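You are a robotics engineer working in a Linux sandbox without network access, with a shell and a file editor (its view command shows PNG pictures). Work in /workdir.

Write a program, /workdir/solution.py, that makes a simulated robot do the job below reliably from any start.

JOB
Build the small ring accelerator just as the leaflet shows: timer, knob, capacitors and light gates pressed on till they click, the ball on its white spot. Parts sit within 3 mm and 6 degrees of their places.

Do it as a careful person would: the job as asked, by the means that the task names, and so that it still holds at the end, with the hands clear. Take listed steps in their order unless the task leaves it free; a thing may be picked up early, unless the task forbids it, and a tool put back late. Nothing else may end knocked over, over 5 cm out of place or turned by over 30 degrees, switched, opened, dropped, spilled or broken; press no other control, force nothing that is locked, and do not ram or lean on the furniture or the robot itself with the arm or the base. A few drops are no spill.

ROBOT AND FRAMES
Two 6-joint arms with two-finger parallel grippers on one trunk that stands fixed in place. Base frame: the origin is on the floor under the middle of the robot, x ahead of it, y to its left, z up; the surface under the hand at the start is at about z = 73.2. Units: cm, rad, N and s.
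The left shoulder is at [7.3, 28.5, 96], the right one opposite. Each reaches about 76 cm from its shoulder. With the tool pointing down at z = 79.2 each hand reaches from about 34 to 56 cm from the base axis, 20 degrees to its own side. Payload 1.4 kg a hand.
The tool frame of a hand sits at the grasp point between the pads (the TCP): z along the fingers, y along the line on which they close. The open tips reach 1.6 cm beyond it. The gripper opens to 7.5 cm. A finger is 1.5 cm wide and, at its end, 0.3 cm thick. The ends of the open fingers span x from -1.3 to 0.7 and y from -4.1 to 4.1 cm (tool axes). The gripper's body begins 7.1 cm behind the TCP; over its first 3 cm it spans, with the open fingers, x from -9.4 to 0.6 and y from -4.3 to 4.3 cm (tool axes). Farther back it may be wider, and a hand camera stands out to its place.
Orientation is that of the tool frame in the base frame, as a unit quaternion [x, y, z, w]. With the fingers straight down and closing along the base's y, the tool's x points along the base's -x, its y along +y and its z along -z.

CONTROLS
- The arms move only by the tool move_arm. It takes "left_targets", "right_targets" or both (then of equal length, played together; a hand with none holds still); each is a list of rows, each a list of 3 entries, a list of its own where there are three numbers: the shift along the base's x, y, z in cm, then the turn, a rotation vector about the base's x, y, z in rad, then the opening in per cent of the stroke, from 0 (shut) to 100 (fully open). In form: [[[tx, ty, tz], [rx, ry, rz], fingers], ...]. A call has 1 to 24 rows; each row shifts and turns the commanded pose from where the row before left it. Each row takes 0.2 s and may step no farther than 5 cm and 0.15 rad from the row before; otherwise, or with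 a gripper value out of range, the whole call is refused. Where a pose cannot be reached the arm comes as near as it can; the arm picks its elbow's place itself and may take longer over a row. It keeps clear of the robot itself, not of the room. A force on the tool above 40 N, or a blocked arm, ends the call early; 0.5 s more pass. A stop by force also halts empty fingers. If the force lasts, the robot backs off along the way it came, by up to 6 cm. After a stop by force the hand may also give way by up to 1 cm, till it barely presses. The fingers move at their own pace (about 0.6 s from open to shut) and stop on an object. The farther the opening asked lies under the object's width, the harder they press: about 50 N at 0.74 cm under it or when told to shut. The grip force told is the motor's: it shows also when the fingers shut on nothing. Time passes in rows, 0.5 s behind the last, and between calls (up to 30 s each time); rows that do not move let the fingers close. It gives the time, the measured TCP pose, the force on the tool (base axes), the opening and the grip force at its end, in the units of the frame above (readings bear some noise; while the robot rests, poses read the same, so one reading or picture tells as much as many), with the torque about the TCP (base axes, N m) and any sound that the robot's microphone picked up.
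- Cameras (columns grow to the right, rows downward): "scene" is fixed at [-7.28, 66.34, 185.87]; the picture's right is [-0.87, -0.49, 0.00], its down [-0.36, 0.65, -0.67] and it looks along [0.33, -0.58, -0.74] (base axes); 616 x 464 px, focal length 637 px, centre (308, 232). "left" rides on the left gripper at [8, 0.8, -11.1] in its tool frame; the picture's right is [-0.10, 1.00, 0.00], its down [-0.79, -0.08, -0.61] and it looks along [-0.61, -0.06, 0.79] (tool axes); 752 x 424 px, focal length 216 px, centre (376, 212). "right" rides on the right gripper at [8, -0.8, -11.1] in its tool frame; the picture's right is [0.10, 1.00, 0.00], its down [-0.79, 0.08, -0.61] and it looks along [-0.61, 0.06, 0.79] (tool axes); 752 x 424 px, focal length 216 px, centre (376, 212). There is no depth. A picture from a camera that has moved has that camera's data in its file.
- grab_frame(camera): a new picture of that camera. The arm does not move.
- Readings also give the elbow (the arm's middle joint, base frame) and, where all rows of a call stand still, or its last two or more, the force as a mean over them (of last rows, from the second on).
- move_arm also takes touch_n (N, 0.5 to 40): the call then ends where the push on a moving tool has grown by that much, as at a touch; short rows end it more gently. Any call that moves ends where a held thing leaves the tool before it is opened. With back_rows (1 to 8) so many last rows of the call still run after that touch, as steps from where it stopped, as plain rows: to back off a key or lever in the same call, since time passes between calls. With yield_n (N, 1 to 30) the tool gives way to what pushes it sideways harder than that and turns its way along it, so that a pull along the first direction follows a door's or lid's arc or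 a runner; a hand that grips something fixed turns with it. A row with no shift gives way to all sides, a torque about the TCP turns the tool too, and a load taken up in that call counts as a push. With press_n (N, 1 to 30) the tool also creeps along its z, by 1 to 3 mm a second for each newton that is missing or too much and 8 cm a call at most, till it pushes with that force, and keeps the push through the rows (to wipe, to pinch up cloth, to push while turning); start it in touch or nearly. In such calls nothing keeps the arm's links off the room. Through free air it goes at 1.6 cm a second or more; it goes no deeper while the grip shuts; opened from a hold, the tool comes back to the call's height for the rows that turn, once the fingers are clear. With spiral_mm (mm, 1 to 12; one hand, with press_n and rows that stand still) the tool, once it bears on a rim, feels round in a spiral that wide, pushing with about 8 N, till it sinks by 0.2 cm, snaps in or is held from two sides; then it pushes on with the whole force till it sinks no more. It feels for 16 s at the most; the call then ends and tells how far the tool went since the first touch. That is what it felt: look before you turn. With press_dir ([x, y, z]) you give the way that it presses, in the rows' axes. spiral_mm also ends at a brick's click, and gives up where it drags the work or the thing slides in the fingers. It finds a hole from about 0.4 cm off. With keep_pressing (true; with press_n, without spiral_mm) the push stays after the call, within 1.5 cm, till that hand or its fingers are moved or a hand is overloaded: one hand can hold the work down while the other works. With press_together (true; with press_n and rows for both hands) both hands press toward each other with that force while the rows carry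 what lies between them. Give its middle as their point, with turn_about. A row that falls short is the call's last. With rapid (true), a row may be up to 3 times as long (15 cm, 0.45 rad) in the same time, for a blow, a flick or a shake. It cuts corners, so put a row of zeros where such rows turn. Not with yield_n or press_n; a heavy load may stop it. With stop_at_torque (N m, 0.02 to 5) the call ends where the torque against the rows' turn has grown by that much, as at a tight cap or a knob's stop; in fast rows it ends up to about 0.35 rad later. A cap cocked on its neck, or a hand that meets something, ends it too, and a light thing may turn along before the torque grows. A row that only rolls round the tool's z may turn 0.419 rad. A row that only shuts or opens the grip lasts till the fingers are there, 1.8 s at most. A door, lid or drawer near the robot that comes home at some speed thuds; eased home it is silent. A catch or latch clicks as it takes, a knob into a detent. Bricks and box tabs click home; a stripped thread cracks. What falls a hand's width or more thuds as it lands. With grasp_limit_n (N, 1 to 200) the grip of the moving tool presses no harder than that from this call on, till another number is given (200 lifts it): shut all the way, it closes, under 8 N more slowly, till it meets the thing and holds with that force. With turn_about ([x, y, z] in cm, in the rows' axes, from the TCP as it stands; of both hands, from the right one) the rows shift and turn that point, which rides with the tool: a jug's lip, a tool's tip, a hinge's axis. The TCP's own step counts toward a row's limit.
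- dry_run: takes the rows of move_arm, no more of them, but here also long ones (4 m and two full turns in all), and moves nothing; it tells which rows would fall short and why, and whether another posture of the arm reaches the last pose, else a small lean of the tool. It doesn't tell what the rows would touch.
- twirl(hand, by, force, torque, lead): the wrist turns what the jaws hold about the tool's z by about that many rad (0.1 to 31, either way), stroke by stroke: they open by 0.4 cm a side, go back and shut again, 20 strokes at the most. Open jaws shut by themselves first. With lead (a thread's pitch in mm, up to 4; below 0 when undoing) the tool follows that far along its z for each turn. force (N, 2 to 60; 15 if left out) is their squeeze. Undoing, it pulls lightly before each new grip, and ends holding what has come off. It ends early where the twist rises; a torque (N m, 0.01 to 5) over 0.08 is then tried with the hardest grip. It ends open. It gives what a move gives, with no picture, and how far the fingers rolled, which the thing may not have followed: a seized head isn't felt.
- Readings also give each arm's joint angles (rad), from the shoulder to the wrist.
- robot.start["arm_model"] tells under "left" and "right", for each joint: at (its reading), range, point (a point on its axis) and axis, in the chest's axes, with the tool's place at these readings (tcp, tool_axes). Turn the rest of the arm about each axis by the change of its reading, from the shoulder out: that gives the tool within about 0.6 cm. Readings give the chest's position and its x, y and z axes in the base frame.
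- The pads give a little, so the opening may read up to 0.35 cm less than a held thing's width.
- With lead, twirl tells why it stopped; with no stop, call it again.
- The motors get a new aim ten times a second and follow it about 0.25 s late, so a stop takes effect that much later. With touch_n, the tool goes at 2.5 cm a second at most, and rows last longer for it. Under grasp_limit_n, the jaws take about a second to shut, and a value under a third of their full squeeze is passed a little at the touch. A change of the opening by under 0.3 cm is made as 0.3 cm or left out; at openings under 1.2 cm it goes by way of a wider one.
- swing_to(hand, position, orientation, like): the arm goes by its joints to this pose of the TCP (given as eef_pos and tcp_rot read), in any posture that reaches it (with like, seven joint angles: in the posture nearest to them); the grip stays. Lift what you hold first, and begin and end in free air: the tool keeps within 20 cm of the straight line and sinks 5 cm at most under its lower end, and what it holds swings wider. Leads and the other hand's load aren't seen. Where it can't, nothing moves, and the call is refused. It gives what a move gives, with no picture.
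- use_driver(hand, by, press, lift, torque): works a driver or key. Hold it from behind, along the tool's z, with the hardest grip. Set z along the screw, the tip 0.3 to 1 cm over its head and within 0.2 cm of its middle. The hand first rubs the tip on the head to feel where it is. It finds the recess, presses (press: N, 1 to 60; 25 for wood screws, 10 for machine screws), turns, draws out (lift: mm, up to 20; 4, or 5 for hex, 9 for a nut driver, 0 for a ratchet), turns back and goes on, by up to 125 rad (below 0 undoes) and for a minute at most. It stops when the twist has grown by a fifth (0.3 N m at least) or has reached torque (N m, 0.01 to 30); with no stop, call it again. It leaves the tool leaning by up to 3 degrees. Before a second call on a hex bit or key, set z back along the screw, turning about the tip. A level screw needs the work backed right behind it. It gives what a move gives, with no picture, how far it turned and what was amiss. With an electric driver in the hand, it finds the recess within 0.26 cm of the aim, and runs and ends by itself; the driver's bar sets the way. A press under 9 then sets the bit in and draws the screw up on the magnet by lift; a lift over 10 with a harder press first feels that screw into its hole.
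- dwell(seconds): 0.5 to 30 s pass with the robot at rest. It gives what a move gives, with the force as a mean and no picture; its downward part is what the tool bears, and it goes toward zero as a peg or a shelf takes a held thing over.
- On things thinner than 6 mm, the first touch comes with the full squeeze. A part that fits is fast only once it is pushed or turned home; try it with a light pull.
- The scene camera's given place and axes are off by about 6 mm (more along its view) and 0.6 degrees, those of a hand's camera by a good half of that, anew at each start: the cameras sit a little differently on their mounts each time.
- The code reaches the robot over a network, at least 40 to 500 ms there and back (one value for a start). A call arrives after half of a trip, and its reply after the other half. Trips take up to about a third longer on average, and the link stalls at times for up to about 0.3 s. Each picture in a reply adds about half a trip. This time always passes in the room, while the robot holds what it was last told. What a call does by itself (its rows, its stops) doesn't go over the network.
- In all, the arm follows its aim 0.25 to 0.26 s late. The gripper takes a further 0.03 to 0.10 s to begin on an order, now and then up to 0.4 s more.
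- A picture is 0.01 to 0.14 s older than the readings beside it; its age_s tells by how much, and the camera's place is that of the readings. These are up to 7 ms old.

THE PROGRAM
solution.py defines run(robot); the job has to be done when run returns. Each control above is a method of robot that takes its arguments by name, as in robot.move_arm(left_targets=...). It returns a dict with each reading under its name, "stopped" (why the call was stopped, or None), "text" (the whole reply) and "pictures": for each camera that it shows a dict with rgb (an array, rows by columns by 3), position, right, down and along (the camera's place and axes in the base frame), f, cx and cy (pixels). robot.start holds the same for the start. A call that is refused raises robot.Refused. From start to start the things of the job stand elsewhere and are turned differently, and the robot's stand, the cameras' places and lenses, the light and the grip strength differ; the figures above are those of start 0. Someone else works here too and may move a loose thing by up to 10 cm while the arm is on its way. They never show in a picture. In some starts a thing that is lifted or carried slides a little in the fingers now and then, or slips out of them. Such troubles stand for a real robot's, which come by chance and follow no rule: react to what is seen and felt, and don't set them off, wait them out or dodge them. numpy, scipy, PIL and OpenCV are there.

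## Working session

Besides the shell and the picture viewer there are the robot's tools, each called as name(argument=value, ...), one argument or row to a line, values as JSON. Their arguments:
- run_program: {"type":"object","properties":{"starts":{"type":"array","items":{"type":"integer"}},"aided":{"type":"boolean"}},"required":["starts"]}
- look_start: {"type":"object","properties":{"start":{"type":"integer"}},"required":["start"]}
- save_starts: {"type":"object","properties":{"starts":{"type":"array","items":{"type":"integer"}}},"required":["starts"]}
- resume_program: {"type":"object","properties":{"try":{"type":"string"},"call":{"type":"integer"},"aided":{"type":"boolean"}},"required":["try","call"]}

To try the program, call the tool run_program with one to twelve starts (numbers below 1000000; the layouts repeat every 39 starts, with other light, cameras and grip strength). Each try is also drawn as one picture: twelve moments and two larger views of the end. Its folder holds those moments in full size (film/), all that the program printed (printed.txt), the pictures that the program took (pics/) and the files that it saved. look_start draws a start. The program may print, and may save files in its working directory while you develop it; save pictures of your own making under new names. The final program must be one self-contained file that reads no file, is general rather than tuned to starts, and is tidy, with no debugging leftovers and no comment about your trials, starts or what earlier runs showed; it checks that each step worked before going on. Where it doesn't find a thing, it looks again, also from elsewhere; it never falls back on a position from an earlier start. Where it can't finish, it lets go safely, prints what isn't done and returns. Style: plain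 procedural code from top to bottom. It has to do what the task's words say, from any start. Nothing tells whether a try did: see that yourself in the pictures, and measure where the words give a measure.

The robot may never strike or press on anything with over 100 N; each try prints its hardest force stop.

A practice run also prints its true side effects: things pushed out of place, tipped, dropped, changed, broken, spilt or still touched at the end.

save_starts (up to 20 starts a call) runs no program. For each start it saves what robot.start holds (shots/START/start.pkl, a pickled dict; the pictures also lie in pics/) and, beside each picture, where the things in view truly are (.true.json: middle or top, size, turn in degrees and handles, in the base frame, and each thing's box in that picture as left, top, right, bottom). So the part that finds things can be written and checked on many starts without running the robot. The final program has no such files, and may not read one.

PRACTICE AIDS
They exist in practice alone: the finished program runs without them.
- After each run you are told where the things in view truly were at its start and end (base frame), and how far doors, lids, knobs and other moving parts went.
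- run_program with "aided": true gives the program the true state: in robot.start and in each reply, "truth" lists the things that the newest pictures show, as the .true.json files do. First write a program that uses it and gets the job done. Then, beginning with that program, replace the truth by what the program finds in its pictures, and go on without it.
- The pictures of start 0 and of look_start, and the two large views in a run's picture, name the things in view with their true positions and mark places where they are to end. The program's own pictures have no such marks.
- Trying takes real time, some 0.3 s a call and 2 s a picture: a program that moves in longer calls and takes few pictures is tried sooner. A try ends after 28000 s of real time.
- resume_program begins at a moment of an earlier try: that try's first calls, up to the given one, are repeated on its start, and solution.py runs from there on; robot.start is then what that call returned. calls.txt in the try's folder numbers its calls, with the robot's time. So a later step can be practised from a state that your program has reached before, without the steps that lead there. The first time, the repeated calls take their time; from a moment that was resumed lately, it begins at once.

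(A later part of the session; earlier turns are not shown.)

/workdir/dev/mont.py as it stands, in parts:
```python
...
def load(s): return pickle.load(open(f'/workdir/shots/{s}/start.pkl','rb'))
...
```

View /workdir/v/a.png

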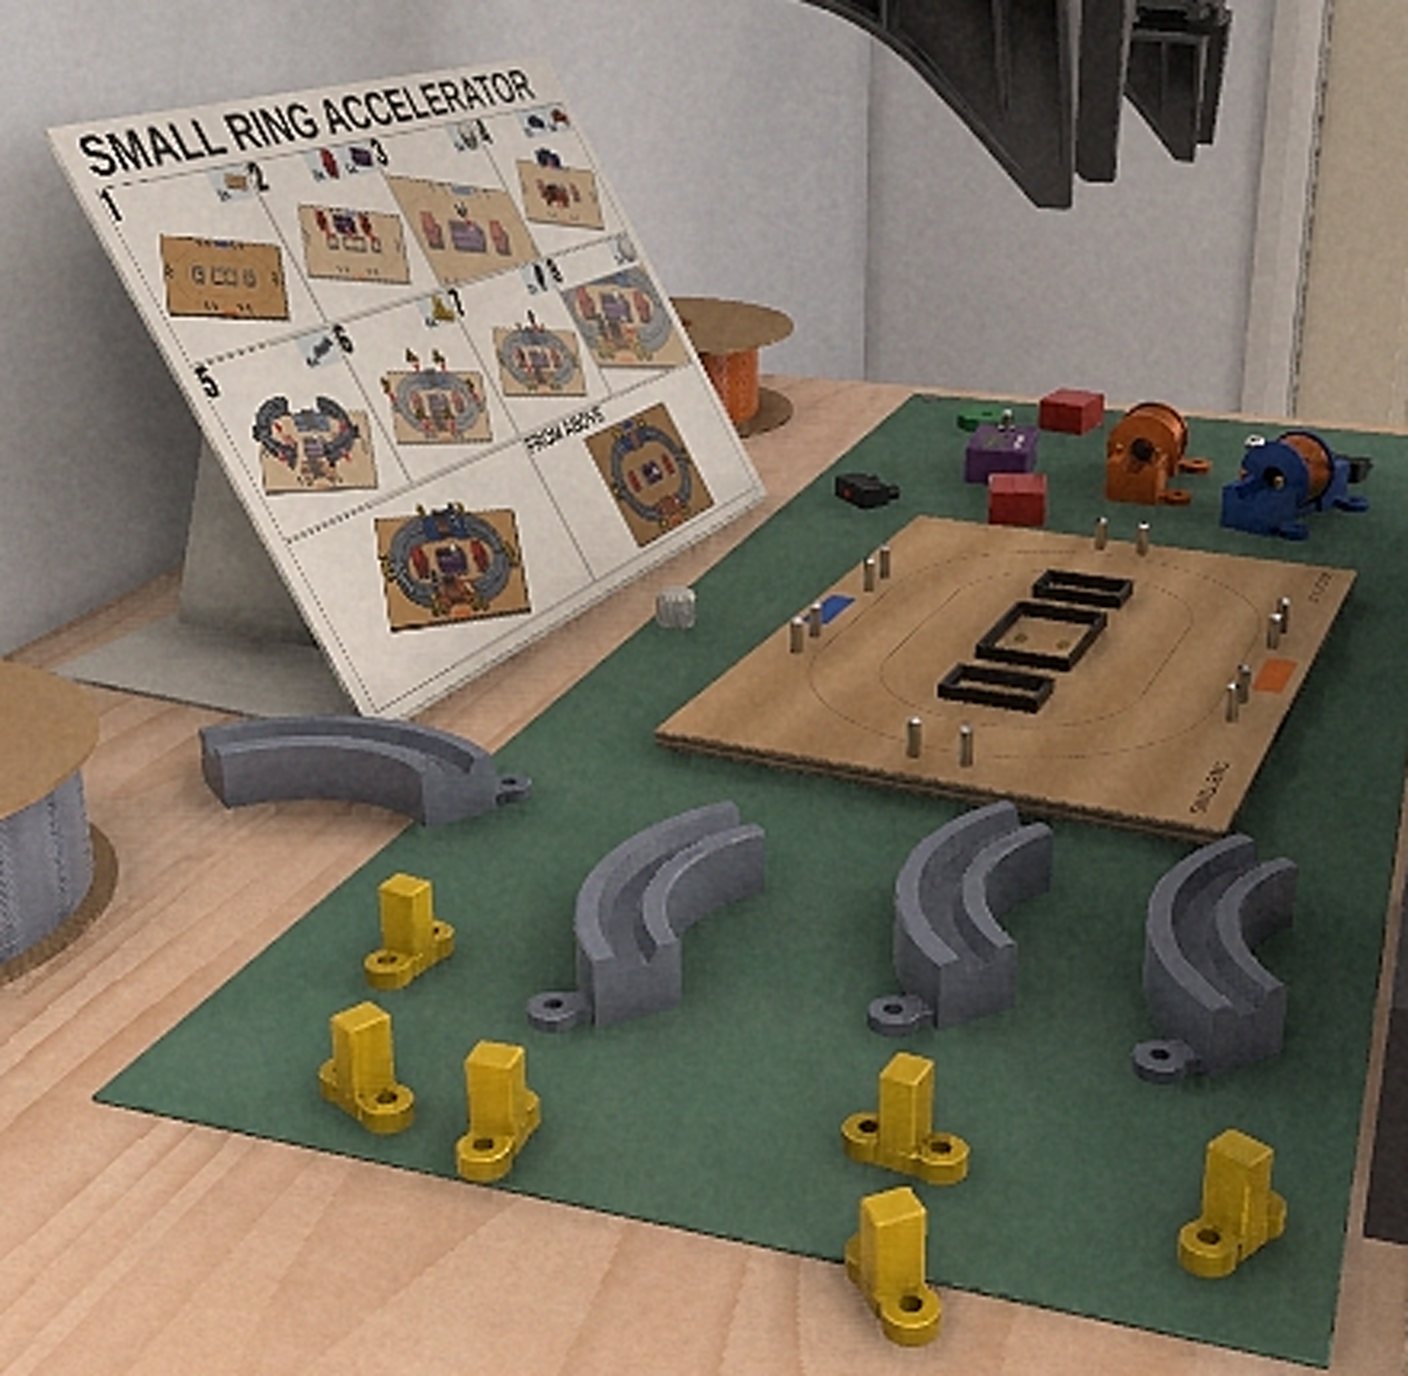

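```bash
cd /workdir; cat > dev/base.py <<'E'
import numpy as np, pickle, os, time, sys
from scipy.spatial.transform import Rotation as Rot
np.set_printoptions(precision=3,suppress=True,linewidth=200)
DOWN=np.array([[-1.,0,0],[0,1,0],[0,0,-1]])
def rz(a): return Rot.from_rotvec([0,0,a]).as_matrix()
def ry(a): return Rot.from_rotvec([0,a,0]).as_matrix()
def rx(a): return Rot.from_rotvec([a,0,0]).as_matrix()
class X:
    def __init__(s,robot):
        s.r=robot; s.last=robot.start; s.log=[]
        s.cmd={h:s.pose(h) for h in ('left','right')}
        s.g={h:s.last[h+'_opening']/7.5*100 for h in ('left','right')}
        s.g={h:min(100,max(0,v)) for h,v in s.g.items()}
        s.keep('start',robot.start)
    def pose(s,h,r=None):
        r=r or s.last
        return np.array(r[h+'_eef_pos'],float),Rot.from_quat(r[h+'_tcp_rot']).as_matrix()
    def keep(s,tag,r):
        d={k:r[k] for k in r.keys() if k!='pictures'}
        d['tag']=tag
        if tag=='start' or tag.startswith('pic'):
            d['pictures']={c:{k:p[k] for k in p.keys()} for c,p in r['pictures'].items()}
        s.log.append(d)
    def goto(s,h,p,R=None,g=None,step=4.0,turn=0.14,still=0,**kw):
        p0,R0=s.cmd[h]
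        if R is None: R=R0
        if g is not None: s.g[h]=g
        d=np.array(p,float)-p0; w=Rot.from_matrix(R@R0.T).as_rotvec()
        n=int(max(1,np.ceil(np.linalg.norm(d)/step),np.ceil(np.linalg.norm(w)/turn)))
        rows=[[list(d/n),list(w/n),s.g[h]] for _ in range(n)]+[[[0,0,0],[0,0,0],s.g[h]]]*still
        for i in range(0,len(rows),24):
            r=s.r.move_arm(**{h+'_targets':rows[i:i+24]},**kw)
            s.last=r; s.keep('move',r)
            if r['stopped']: break
        s.cmd[h]=(np.array(p,float),R)
        pm,Rm=s.pose(h)
        print('goto',h,np.array(p),'err',pm-p,np.degrees(Rot.from_matrix(Rm@R.T).as_rotvec()),'F',r[h+'_ft_force'],'op',r[h+'_opening'],r['stopped'],'t',r['time_s'])
        return r
    def pic(s,c,tag=''):
        r=s.r.grab_frame(camera=c)
        d=dict(s.last); d.update(r); s.keep('pic'+tag,d)
        return r
    def save(s,name='log.pkl'):
        pickle.dump(s.log,open(name,'wb'))
E
cat > dev/e1.py <<'E'
def run(robot):
    x=X(robot)
    print(os.getcwd(),os.listdir('.'),type(robot),type(robot.start),[a for a in dir(robot) if not a.startswith('_')])
    print(robot.start.get('truth'))
    t=time.time()
    r=x.goto('right',[35,-30,100],DOWN)
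    print(time.time()-t,r['text'],r.keys(),type(r['pictures']),r['pictures'].keys())
    t=time.time();r=x.pic('right');print(time.time()-t,r['text'],r.keys())
    x.goto('right',[48,-24,100],ry(-0.6)@DOWN); x.pic('right')
    x.goto('right',[52,-24,102],ry(-0.9)@DOWN); x.pic('right')
    x.pic('scene')
    x.save()
E
cat dev/base.py dev/e1.py > solution.py
```

```text
(no output)
```

run_program(
  starts=[4],
  aided=true,
)

```text
start 4: the program ran to its end; ended at 5 s after 7 calls; force stops 0; side effects: none; picture: runs/003_start4/film.png
truly, at the start (base frame, cm): ring board middle [41.2, -23.7, 74.7], turned -92.0 degrees; track curve middle [23.9, 3.7, 74.5], turned 179.0 degrees; track curve middle [33.7, 9.4, 74.5], turned -160.0 degrees; track curve middle [46.9, 7.6, 74.5], turned -3.0 degrees; track curve middle [58.8, 4.4, 74.5], turned -143.0 degrees; orange coil stage middle [31.6, -67.2, 75.6], turned -20.0 degrees; blue coil stage middle [27.4, -49.7, 75.6], turned -88.0 degrees; lock clip middle [25.6, 23.1, 74.9], turned -73.0 degrees; lock clip middle [40.0, 22.9, 74.9], turned -111.0 degrees; lock clip middle [34.6, 26.0, 74.8], turned 150.0 degrees; lock clip middle [51.2, 22.8, 74.9], turned -36.0 degrees; lock clip middle [51.3, 28.8, 74.7], turned 165.0 degrees; lock clip middle [58.6, 22.4, 74.9], turned 58.0 degrees; running ball middle [40.6, -70.0, 73.9], turned -163.0 degrees; light gate middle [52.2, -54.2, 73.9], turned -43.0 degrees; light gate middle [58.7, -54.8, 73.9], turned 54.0 degrees
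truly, at the end (base frame, cm): ring board middle [41.2, -23.7, 74.7], turned -92.0 degrees; track curve middle [23.9, 3.7, 74.5], turned 179.0 degrees; track curve middle [33.7, 9.4, 74.5], turned -160.0 degrees; track curve middle [46.9, 7.6, 74.5], turned -3.0 degrees; track curve middle [58.8, 4.4, 74.5], turned -143.0 degrees; orange coil stage middle [31.6, -67.2, 75.6], turned -20.0 degrees; blue coil stage middle [27.4, -49.7, 75.6], turned -88.0 degrees; lock clip middle [25.6, 23.1, 74.9], turned -73.0 degrees; lock clip middle [40.0, 22.9, 74.9], turned -111.0 degrees; lock clip middle [34.6, 26.0, 74.8], turned 150.0 degrees; lock clip middle [51.2, 22.8, 74.9], turned -36.0 degrees; lock clip middle [51.3, 28.8, 74.7], turned 165.0 degrees; lock clip middle [58.6, 22.4, 74.9], turned 58.0 degrees; light gate middle [52.2, -54.2, 73.9], turned -43.0 degrees; light gate middle [58.7, -54.8, 73.9], turned 54.0 degrees; film capacitor middle [48.8, -46.0, 74.3], turned 97.0 degrees
w': 150.0, 'tilt': 7, 'foot_top_z': [73.0, 76.6]}, {'name': 'lock clip', 'centre': [51.2, 22.8, 74.9], 'size': [4.0, 1.6, 3.3], 'yaw': -36.0, 'tilt': 0, 'foot_top_z': [73.2, 76.5]}, {'name': 'lock clip', 'centre': [51.3, 28.8, 74.7], 'size': [4.0, 1.6, 3.3], 'yaw': 165.0, 'tilt': 0, 'foot_top_z': [73.0, 76.3]}, {'name': 'lock clip', 'centre': [58.6, 22.4, 74.9], 'size': [4.0, 1.6, 3.3], 'yaw': 58.0, 'tilt': 0, 'foot_top_z': [73.2, 76.5]}, {'name': 'running ball', 'centre': [40.6, -70.0, 73.9], 'size': [1.4, 1.4, 1.4], 'yaw': -163.0, 'tilt': 0, 'foot_top_z': [73.2, 74.6]}, {'name': 'light gate', 'centre': [52.2, -54.2, 73.9], 'size': [1.4, 3.4, 2.8], 'yaw': -43.0, 'tilt': 90, 'foot_top_z': [73.2, 74.6]}, {'name': 'light gate', 'centre': [58.7, -54.8, 73.9], 'size': [1.4, 3.4, 2.8],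 'yaw': 54.0, 'tilt': 90, 'foot_top_z': [73.2, 74.6]}]
goto right [ 35 -30 100] err [-0.26 -0.03 -0.03] [ 0.115 -0.229  0.115] F [-2.4, -0.4, -1.5] op 7.49 None t 1.8
1.922351360321045 time_s: 1.8
left_eef_pos: [35.64, 48.06, 94.91]
left_tcp_rot: [0.0, 1.0, 0.006, 0.002]
left_ft_force: [-0.5, -0.2, 0.6]
left_torque: [-0.02, -0.01, -0.02]
left_opening: 7.49
left_finger_force: 0.1
left_joint angles: [-0.483, 0.435, 0.0, 1.415, 1.283, 1.58, -0.483]
left_elbow: [17.61, 36.09, 119.89]
right_eef_pos: [34.74, -30.03, 99.97]
right_tcp_rot: [-0.001, 1.0, 0.001, 0.002]
right_ft_force: [-2.4, -0.4, -1.5]
right_torque: [0.02, -0.03, 0.01]
right_opening: 7.49
right_finger_force: 0.2
right_joint angles: [-0.002, 0.227, 0.0, 1.494, 1.417, 1.569, -0.002]
right_elbow: [13.91, -30.0, 121.7]
right joints allow a turn about the tool's z of: [2.094, -2.094]
chest position: [-0.01, 0.0, 96.0]
chest axes: [[1.0, 0.0, 0.0], [0.0, 1.0, 0.0], [0.0, 0.0, 1.0]] dict_keys(['stopped', 'text', 'time_s', 'left_eef_pos', 'left_tcp_rot', 'left_ft_force', 'left_torque', 'left_opening', 'left_finger_force', 'left_joint angles', 'left_elbow', 'right_eef_pos', 'right_tcp_rot', 'right_ft_force', 'right_torque', 'right_opening', 'right_finger_force', 'right_joint angles', 'right_elbow', "right joints allow a turn about the tool's z of", 'chest position', 'chest axes', 'truth', 'pictures']) <class 'dict'> dict_keys([])
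1.1157093048095703 taken dict_keys(['stopped', 'text', 'taken', 'truth', 'pictures'])
goto right [ 48 -24 100] err [ 0.04 -0.09  0.01] [-0.034  0.189  0.109] F [-0.2, -0.3, 0.5] op 7.49 None t 3.4
goto right [ 52 -24 102] err [-0.02 -0.27  0.09] [ 0.199  0.127 -0.413] F [2.6, -0.1, 0.7] op 7.49 None t 4.7
```

```bash
cd /workdir; ls -laR runs/003_start4 | head -60; head -c 1200 runs/003_start4/printed.txt; cat runs/003_start4/calls.txt; ls
```

```text
runs/003_start4:
total 7252
drwxr-xr-x 4 agent agent    4096 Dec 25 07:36 .
drwxr-xr-x 4 agent agent    4096 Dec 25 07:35 ..
-rw-r--r-- 1 agent agent     127 Jan  1  1970 calls.txt
drwxr-xr-x 2 agent agent    4096 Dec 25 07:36 film
-rw-r--r-- 1 agent agent  866625 Jan  1  1970 film.png
-rw-r--r-- 1 agent agent 6528552 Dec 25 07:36 log.pkl
drwxr-xr-x 2 agent agent    4096 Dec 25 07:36 pics
-rw-r--r-- 1 agent agent    3924 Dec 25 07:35 printed.txt
-rw-r--r-- 1 agent agent    2662 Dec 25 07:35 solution.py

runs/003_start4/film:
total 3116
drwxr-xr-x 2 agent agent   4096 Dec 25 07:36 .
drwxr-xr-x 4 agent agent   4096 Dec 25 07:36 ..
-rw-r--r-- 1 agent agent 261548 Jan  1  1970 00_0s.png
-rw-r--r-- 1 agent agent 261548 Jan  1  1970 01_0s.png
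-rw-r--r-- 1 agent agent 261548 Jan  1  1970 02_0s.png
-rw-r--r-- 1 agent agent 262506 Jan  1  1970 03_5s.png
-rw-r--r-- 1 agent agent 262506 Jan  1  1970 04_5s.png
-rw-r--r-- 1 agent agent 262506 Jan  1  1970 05_5s.png
-rw-r--r-- 1 agent agent 262506 Jan  1  1970 06_5s.png
-rw-r--r-- 1 agent agent 262506 Jan  1  1970 07_5s.png
-rw-r--r-- 1 agent agent 262506 Jan  1  1970 08_5s.png
-rw-r--r-- 1 agent agent 262661 Jan  1  1970 09_5s.png
-rw-r--r-- 1 agent agent 262661 Jan  1  1970 10_5s.png
-rw-r--r-- 1 agent agent 262661 Jan  1  1970 11_5s.png

runs/003_start4/pics:
total 2936
drwxr-xr-x 2 agent agent   4096 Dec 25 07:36 .
drwxr-xr-x 4 agent agent   4096 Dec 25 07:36 ..
-rw-r--r-- 1 agent agent    195 Jan  1  1970 000_left.json
-rw-r--r-- 1 agent agent 502830 Jan  1  1970 000_left.png
-rw-r--r-- 1 agent agent    196 Jan  1  1970 000_right.json
-rw-r--r-- 1 agent agent 375118 Jan  1  1970 000_right.png
-rw-r--r-- 1 agent agent    196 Jan  1  1970 000_scene.json
-rw-r--r-- 1 agent agent 475196 Jan  1  1970 000_scene.png
-rw-r--r-- 1 agent agent    195 Jan  1  1970 002_right.json
-rw-r--r-- 1 agent agent 383137 Jan  1  1970 002_right.png
-rw-r--r-- 1 agent agent    196 Jan  1  1970 004_right.json
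-rw-r--r-- 1 agent agent 373631 Jan  1  1970 004_right.png
-rw-r--r-- 1 agent agent    197 Jan  1  1970 006_right.json
-rw-r--r-- 1 agent agent 371970 Jan  1  1970 006_right.png
-rw-r--r-- 1 agent agent    196 Jan  1  1970 007_scene.json
-rw-r--r-- 1 agent agent 474237 Jan  1  1970 007_scene.png
/workdir/runs/003_start4 ['.link', 'solution.py', 'printed.txt', 'pics'] <class '__main__.Robot'> <class 'dict'> ['Refused', 'start']
[{'name': 'ring board', 'centre': [41.2, -23.7, 74.7], 'size': [35.2, 25.6, 2.9], 'yaw': -92.0, 'tilt': 0, 'foot_top_z': [73.2, 76.1]}, {'name': 'track curve', 'centre': [23.9, 3.7, 74.5], 'size': [5.0, 15.2, 2.6], 'yaw': 179.0, 'tilt': 0, 'foot_top_z': [73.2, 75.8]}, {'name': 'track curve', 'centre': [33.7, 9.4, 74.5], 'size': [5.0, 15.2, 2.6], 'yaw': -160.0, 'tilt': 0, 'foot_top_z': [73.2, 75.8]}, {'name': 'track curve', 'centre': [46.9, 7.6, 74.5], 'size': [5.0, 15.2, 2.6], 'yaw': -3.0, 'tilt': 0, 'foot_top_z': [73.2, 75.8]}, {'name': 'track curve', 'centre': [58.8, 4.4, 74.5], 'size': [5.0, 15.2, 2.6], 'yaw': -143.0, 'tilt': 0, 'foot_top_z': [73.2, 75.8]}, {'name': 'orange coil stage', 'centre': [31.6, -67.2, 75.6], 'size': [9.9, 5.8, 4.9], 'yaw': -20.0, 'tilt': 0, 'foot_top_z': [73.2, 78.1]}, {'name': 'blue coil stage', 'centre': [27.4, -49.7, 75.6], 'size': [9.9, 5.8, 4.9], 'yaw': -88.0, 'tilt': 0, 'foot_top_z': [73.2, 78.1]}, {'name': 'lock clip', 'centre': [25.6, 23.1, 74.9], 'size': [4.0, 1.6, 3.3], 'yaw': -73.0, 'tilt': 0, 'foot_top_z': [731 1.8 s move_arm
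2 1.8 s grab_frame
3 3.4 s move_arm
4 3.5 s grab_frame
5 4.7 s move_arm
6 4.7 s grab_frame
7 4.8 s grab_frame
dev
pics
runs
shots
solution.py
start0
v
```

View /workdir/runs/003_start4/pics/004_right.png

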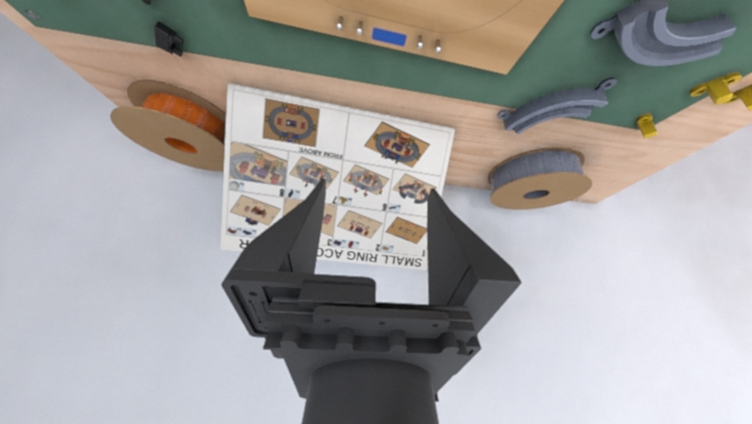

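View /workdir/runs/003_start4/film.png

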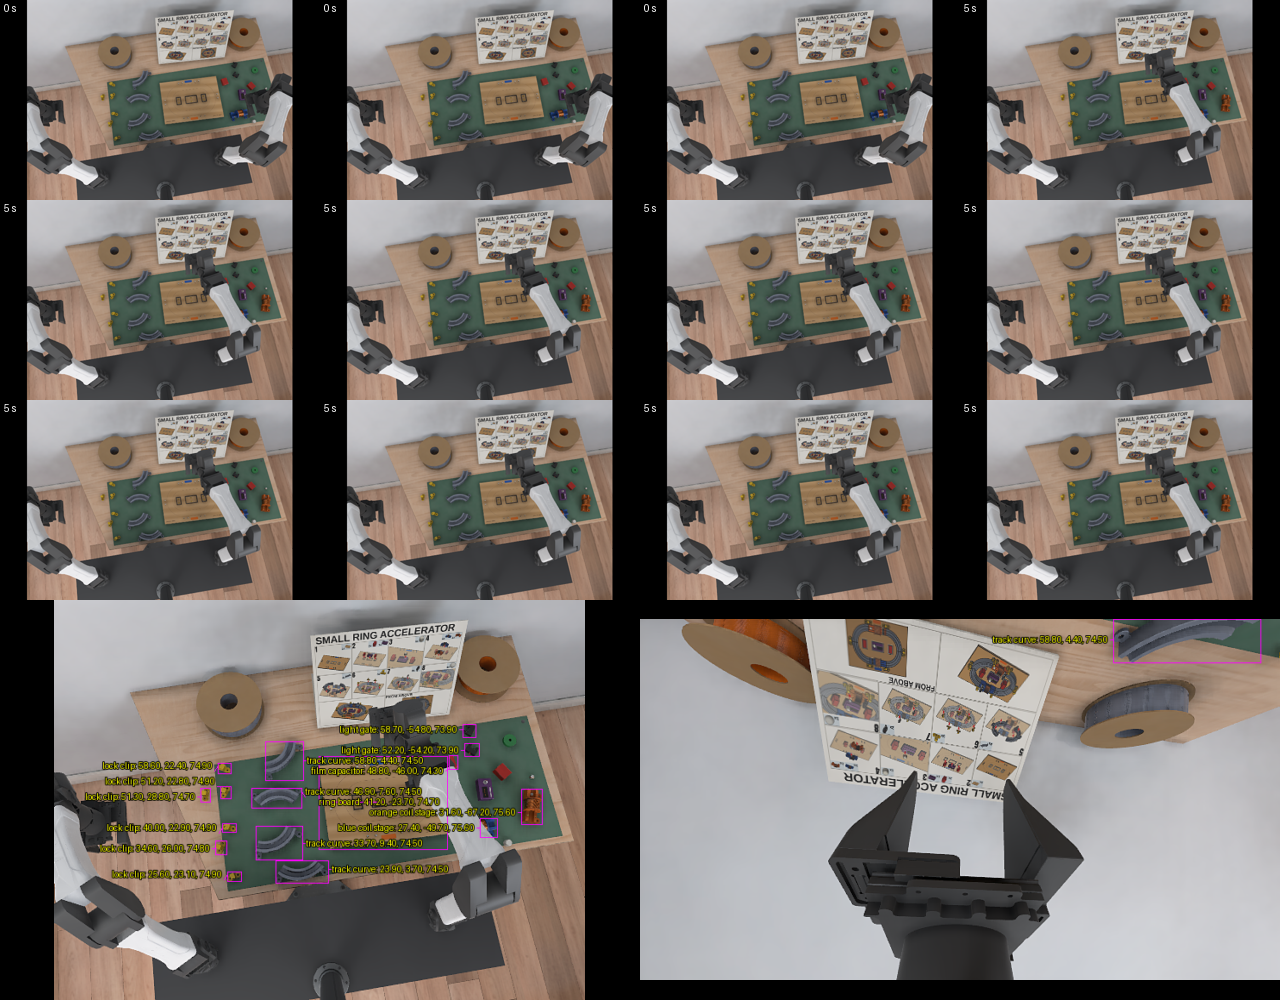

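```bash
cd /workdir; cat > dev/u.py <<'E'
import pickle,numpy as np,cv2,json,glob
from scipy.spatial.transform import Rotation as Rot
np.set_printoptions(precision=3,suppress=True,linewidth=200)
def loadlog(n):
    d=sorted(glob.glob(f'/workdir/runs/{n:03d}_*'))[0]
    return pickle.load(open(d+'/log.pkl','rb'))
def pics(log): return [(e,c,p) for e in log if 'pictures' in e for c,p in e['pictures'].items()]
def ray(p,u,v):
    d=np.array(p['right'])*(u-p['cx'])/p['f']+np.array(p['down'])*(v-p['cy'])/p['f']+np.array(p['along'])
    return np.array(p['position'],float),d
def onz(p,u,v,z):
    o,d=ray(p,u,v); return o+d*(z-o[2])/d[2]
def proj(p,P):
    q=(np.asarray(P,float)-p['position'])@np.array([p['right'],p['down'],p['along']]).T
    return q[...,:2]/q[...,2:]*p['f']+[p['cx'],p['cy']]
def tri(obs):
    A=np.zeros((3,3));b=np.zeros(3)
    for p,u,v in obs:
        o,d=ray(p,u,v); d/=np.linalg.norm(d); M=np.eye(3)-np.outer(d,d); A+=M; b+=M@o
    return np.linalg.solve(A,b)
def sheet(ims,n,path=None):
    H=max(i.shape[0] for i in ims);W=max(i.shape[1] for i in ims)
    ims=[np.pad(i,((0,H-i.shape[0]),(0,W-i.shape[1]),(0,0))) for i in ims]
    while len(ims)%n: ims.append(ims[0]*0)
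    o=np.vstack([np.hstack(ims[i:i+n]) for i in range(0,len(ims),n)])
    if path: cv2.imwrite(path,o[:,:,::-1])
    return o
E
python3 -c "
import sys; sys.path.insert(0,'dev')
from u import *
P=pics(loadlog(3))
for e,c,p in P: print(e['tag'],c,p['position'],p.keys(), len(e['truth']), [t['name'] for t in e['truth']][-4:])
a=P[4][2]; s=P[0][2]
print(onz(a,228,84,73),onz(a,454,128,73))
print(tri([(a,221,250),(s,1096-616,489-464)]),tri([(a,228,84),(s,1079-616,598-464)]),tri([(a,454,128),(s,920-616,612-464)]))
"
```

```text
start scene [ 15.89  -1.5  195.23] dict_keys(['position', 'right', 'down', 'along', 'f', 'cx', 'cy', 'age_s', 'rgb']) 16 ['lock clip', 'running ball', 'light gate', 'light gate']
start right [ 15.63 -50.01 109.61] dict_keys(['position', 'right', 'down', 'along', 'f', 'cx', 'cy', 'age_s', 'rgb']) 16 ['lock clip', 'running ball', 'light gate', 'light gate']
start left [ 27.7   48.64 105.9 ] dict_keys(['position', 'right', 'down', 'along', 'f', 'cx', 'cy', 'age_s', 'rgb']) 16 ['lock clip', 'running ball', 'light gate', 'light gate']
pic right [ 26.7  -30.72 111.17] dict_keys(['position', 'right', 'down', 'along', 'f', 'cx', 'cy', 'age_s', 'rgb']) 16 ['lock clip', 'running ball', 'light gate', 'light gate']
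pic right [ 35.19 -24.79 104.76] dict_keys(['position', 'right', 'down', 'along', 'f', 'cx', 'cy', 'age_s', 'rgb']) 16 ['light gate', 'light gate', 'film capacitor', 'film capacitor']
pic right [ 38.33 -24.85 102.8 ] dict_keys(['position', 'right', 'down', 'along', 'f', 'cx', 'cy', 'age_s', 'rgb']) 16 ['light gate', 'light gate', 'film capacitor', 'film capacitor']
pic scene [ 15.89  -1.5  195.23] dict_keys(['position', 'right', 'down', 'along', 'f', 'cx', 'cy', 'age_s', 'rgb']) 16 ['lock clip', 'light gate', 'light gate', 'film capacitor']
[ 66.43 -50.2   73.  ] [71.368 -7.147 73.   ]
[ 78.261 -50.877 100.531] [ 64.124 -50.354  74.682] [65.805 -9.137 77.287]
```

```bash
cd /workdir; cat > dev/e1.py <<'E'
def run(robot):
    x=X(robot)
    x.goto('right',[35,-30,100],DOWN)
    A=np.array([65,-50,74.]); U=np.array([3,42,0.]); V=np.array([14,-1,26.5])
    n=np.cross(V,U); n/=np.linalg.norm(n)
    if n[0]>0: n=-n
    z=-n; xx=-V/np.linalg.norm(V); R=np.c_[xx,np.cross(z,xx),z]
    x.goto('right',[55,-30,98],R)
    for v,us in ((0.76,(0.13,0.38,0.62,0.87)),(0.47,(0.87,0.62,0.38,0.13)),(0.16,(0.25,0.75))):
        for u in us:
            P=A+u*U+v*V
            x.goto('right',P+n*4.5-R[:,0]*5.0,R,still=1)
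            r=x.pic('right')
    x.save()
E
cat dev/base.py dev/e1.py > solution.py
```

```text
(no output)
```

run_program(
  starts=[4],
)

```text
start 4: the program ran to its end; ended at 19 s after 22 calls; force stops 0; side effects: none; picture: runs/004_start4/film.png
truly, at the start (base frame, cm): ring board middle [41.2, -23.7, 74.7], turned -92.0 degrees; track curve middle [23.9, 3.7, 74.5], turned 179.0 degrees; track curve middle [33.7, 9.4, 74.5], turned -160.0 degrees; track curve middle [46.9, 7.6, 74.5], turned -3.0 degrees; track curve middle [58.8, 4.4, 74.5], turned -143.0 degrees; orange coil stage middle [31.6, -67.2, 75.6], turned -20.0 degrees; blue coil stage middle [27.4, -49.7, 75.6], turned -88.0 degrees; lock clip middle [25.6, 23.1, 74.9], turned -73.0 degrees; lock clip middle [40.0, 22.9, 74.9], turned -111.0 degrees; lock clip middle [34.6, 26.0, 74.8], turned 150.0 degrees; lock clip middle [51.2, 22.8, 74.9], turned -36.0 degrees; lock clip middle [51.3, 28.8, 74.7], turned 165.0 degrees; lock clip middle [58.6, 22.4, 74.9], turned 58.0 degrees; running ball middle [40.6, -70.0, 73.9], turned -163.0 degrees; light gate middle [52.2, -54.2, 73.9], turned -43.0 degrees; light gate middle [58.7, -54.8, 73.9], turned 54.0 degrees
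truly, at the end (base frame, cm): ring board middle [41.2, -23.7, 74.7], turned -92.0 degrees; track curve middle [23.9, 3.7, 74.5], turned 179.0 degrees; track curve middle [33.7, 9.4, 74.5], turned -160.0 degrees; track curve middle [46.9, 7.6, 74.5], turned -3.0 degrees; track curve middle [58.8, 4.4, 74.5], turned -143.0 degrees; orange coil stage middle [31.6, -67.2, 75.6], turned -20.0 degrees; blue coil stage middle [27.4, -49.7, 75.6], turned -88.0 degrees; lock clip middle [25.6, 23.1, 74.9], turned -73.0 degrees; lock clip middle [40.0, 22.9, 74.9], turned -111.0 degrees; lock clip middle [34.6, 26.0, 74.8], turned 150.0 degrees; lock clip middle [51.2, 22.8, 74.9], turned -36.0 degrees; lock clip middle [51.3, 28.8, 74.7], turned 165.0 degrees; lock clip middle [58.6, 22.4, 74.9], turned 58.0 degrees; light gate middle [52.2, -54.2, 73.9], turned -43.0 degrees; light gate middle [58.7, -54.8, 73.9], turned 54.0 degrees; film capacitor middle [48.8, -46.0, 74.3], turned 97.0 degrees
goto right [ 35 -30 100] err [-0.26 -0.03 -0.03] [ 0.115 -0.229  0.115] F [-2.4, -0.4, -1.5] op 7.49 None t 1.8
goto right [ 55 -30  98] err [ 0.01 -0.16  0.34] [ 0.018 -0.229 -0.181] F [0.4, 0.5, 1.2] op 7.49 None t 3.9
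goto right [ 74.398 -45.183 100.665] err [-1.058  0.703  0.565] [-0.271 -1.143 -0.2  ] F [-2.5, 0.7, 0.1] op 7.49 None t 5.9
goto right [ 75.148 -34.683 100.665] err [-1.248  0.863 -1.695] [0.114 1.93  0.233] F [0.2, -0.4, -0.5] op 7.49 None t 7.4
goto right [ 75.868 -24.603 100.665] err [-1.468  0.913 -2.095] [-0.299  1.945  0.252] F [1.3, -0.5, -1.8] op 7.49 None t 8.8
goto right [ 76.618 -14.103 100.665] err [-2.118 -9.607 -2.105] [-0.212  1.628  0.309] F [1.1, -0.4, 0.2] op 7.49 None t 9.7
goto right [ 72.558 -13.813  92.98 ] err [ -1.908 -10.157  -1.02 ] [-0.219  0.861  0.055] F [4.5, 0.0, 0.2] op 7.49 None t 11.1
goto right [ 71.808 -24.313  92.98 ] err [ -2.108 -10.027  -0.75 ] [-0.003  0.283 -0.339] F [0.6, 0.9, -0.1] op 7.49 None t 12.6
goto right [ 71.088 -34.393  92.98 ] err [-1.948 -9.997  0.2  ] [-0.101 -0.796 -0.242] F [-1.9, 1.1, -0.7] op 7.49 None t 14.1
goto right [ 70.338 -44.893  92.98 ] err [-1.858 -9.997  0.16 ] [-0.193 -0.635 -0.299] F [-2.5, 0.3, 0.0] op 7.49 None t 15.5
goto right [ 66.358 -39.543  84.765] err [-1.718 -9.657 -0.755] [0.107 0.082 0.137] F [1.4, -1.0, -0.3] op 7.49 None t 16.9
goto right [ 67.858 -18.543  84.765] err [-1.818 -9.757 -0.025] [ 0.028 -0.485  0.233] F [0.2, -0.1, 0.6] op 7.49 None t 19.0
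```

```bash
cd /workdir; python3 -c "
import sys; sys.path.insert(0,'dev')
from u import *
L=loadlog(4)
for e in L:
  if e['tag']=='move':
    print([l for l in e['text'].split('\n') if not l.startswith(('left_','right_','chest'))], e['right_joint angles'])
P=pics(L)[3:]
A=np.array([65,-50,74.]); U=np.array([3,42,0.]); V=np.array([14,-1,26.5])
ims=[]
for e,c,p in P:
  uu,vv=np.meshgrid(np.linspace(1.1,-0.1,1500),np.linspace(1.1,-0.1,1080))
  q=proj(p,A+uu[...,None]*U+vv[...,None]*V).astype(np.float32)
  ims.append(cv2.remap(p['rgb'],q[...,0],q[...,1],cv2.INTER_CUBIC))
pickle.dump(ims,open('v/leaf.pkl','wb'))
sheet([cv2.resize(i,None,fx=.33,fy=.33,interpolation=cv2.INTER_AREA) for i in ims],4,'v/a.png')
"
```

```text
['time_s: 1.8', "right joints allow a turn about the tool's z of: [2.094, -2.094]"] [-0.002, 0.227, 0.0, 1.494, 1.417, 1.569, -0.002]
['time_s: 3.9', "right joints allow a turn about the tool's z of: [1.92, -2.094]"] [0.021, 0.157, 0.0, 2.004, -0.105, 1.655, 0.045]
['time_s: 5.9', 'right hand out of reach, approached as far as the arm can: row 7 (row 7: the arm is stretched; short by 1.2 cm and 0.0 rad)', "right joints allow a turn about the tool's z of: [0.698, -1.92]"] [-0.243, 1.138, 0.0, 0.309, 0.595, 1.424, -0.079]
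['time_s: 7.4', "right joints allow a turn about the tool's z of: [1.92, -2.094]"] [-0.054, 1.033, 0.0, 0.567, 0.49, 1.583, 0.007]
['time_s: 8.8', "right joints allow a turn about the tool's z of: [0.349, 0.0]"] [0.127, 1.201, 0.0, 0.255, 0.644, 1.744, 0.091]
['time_s: 9.7', 'right hand out of reach, approached as far as the arm can: row 1 (row 1: the arm is stretched; short by 3.7 cm and 0.0 rad)', "right joints allow a turn about the tool's z of: [1.92, -2.094]"] [0.127, 1.199, 0.0, 0.26, 0.635, 1.744, 0.091]
['time_s: 11.1', "right joints allow a turn about the tool's z of: [1.92, -2.094]"] [0.133, 0.845, 0.0, 1.211, 0.026, 1.751, 0.094]
['time_s: 12.6', "right joints allow a turn about the tool's z of: [2.094, -2.094]"] [-0.066, 0.782, 0.0, 1.323, -0.042, 1.581, 0.005]
['time_s: 14.1', "right joints allow a turn about the tool's z of: [2.094, -1.92]"] [-0.26, 0.81, 0.0, 1.248, -0.005, 1.408, -0.086]
['time_s: 15.5', "right joints allow a turn about the tool's z of: [2.269, -1.745]"] [-0.447, 0.963, 0.0, 0.96, 0.155, 1.243, -0.18]
['time_s: 16.9', "right joints allow a turn about the tool's z of: [2.094, -1.92]"] [-0.379, 0.862, 0.0, 1.531, -0.312, 1.297, -0.148]
['time_s: 19.0', "right joints allow a turn about the tool's z of: [1.92, -2.094]"] [0.054, 0.782, 0.0, 1.667, -0.396, 1.681, 0.058]
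```

View /workdir/v/a.png

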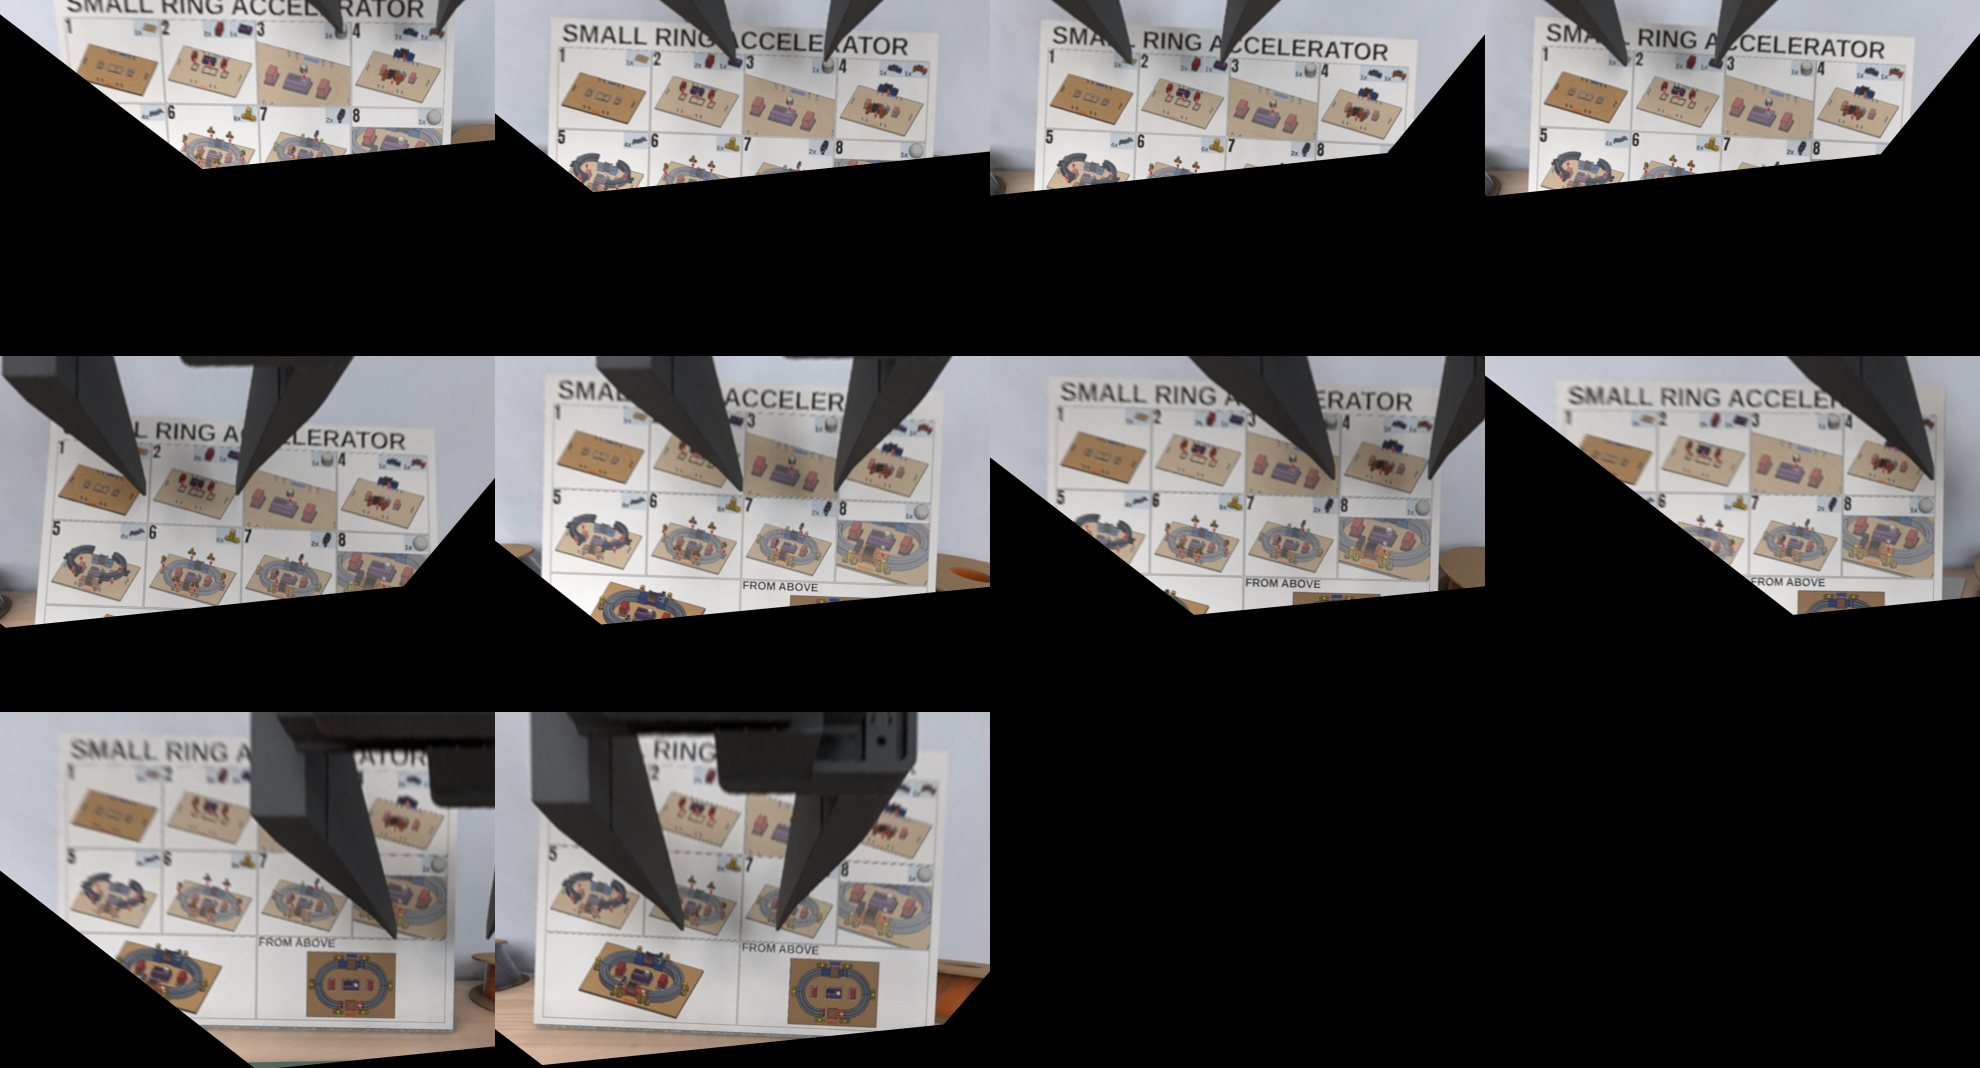

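```bash
cd /workdir; python3 -c "
import sys; sys.path.insert(0,'dev')
from u import *
ims=pickle.load(open('v/leaf.pkl','rb'))
def c(i,x0,y0,x1,y1,W=620):
  a=ims[i][int(y0/.33):int(y1/.33),int(x0/.33):int(x1/.33)]
  a=cv2.resize(a,None,fx=W/a.shape[1],fy=W/a.shape[1],interpolation=cv2.INTER_CUBIC)
  return cv2.addWeighted(a,2.0,cv2.GaussianBlur(a,(0,0),5),-1.0,0)
sheet([c(0,160,15,260,110),c(0,255,15,355,110),c(0,350,15,450,110),c(4,145,165,245,255),c(6,250,135,350,225),c(6,342,135,442,230)],3,'v/a.png')
sheet([c(9,78,220,213,315,900),c(8,295,230,405,315,900)],2,'v/b.png')
"
```

```text
(no output)
```

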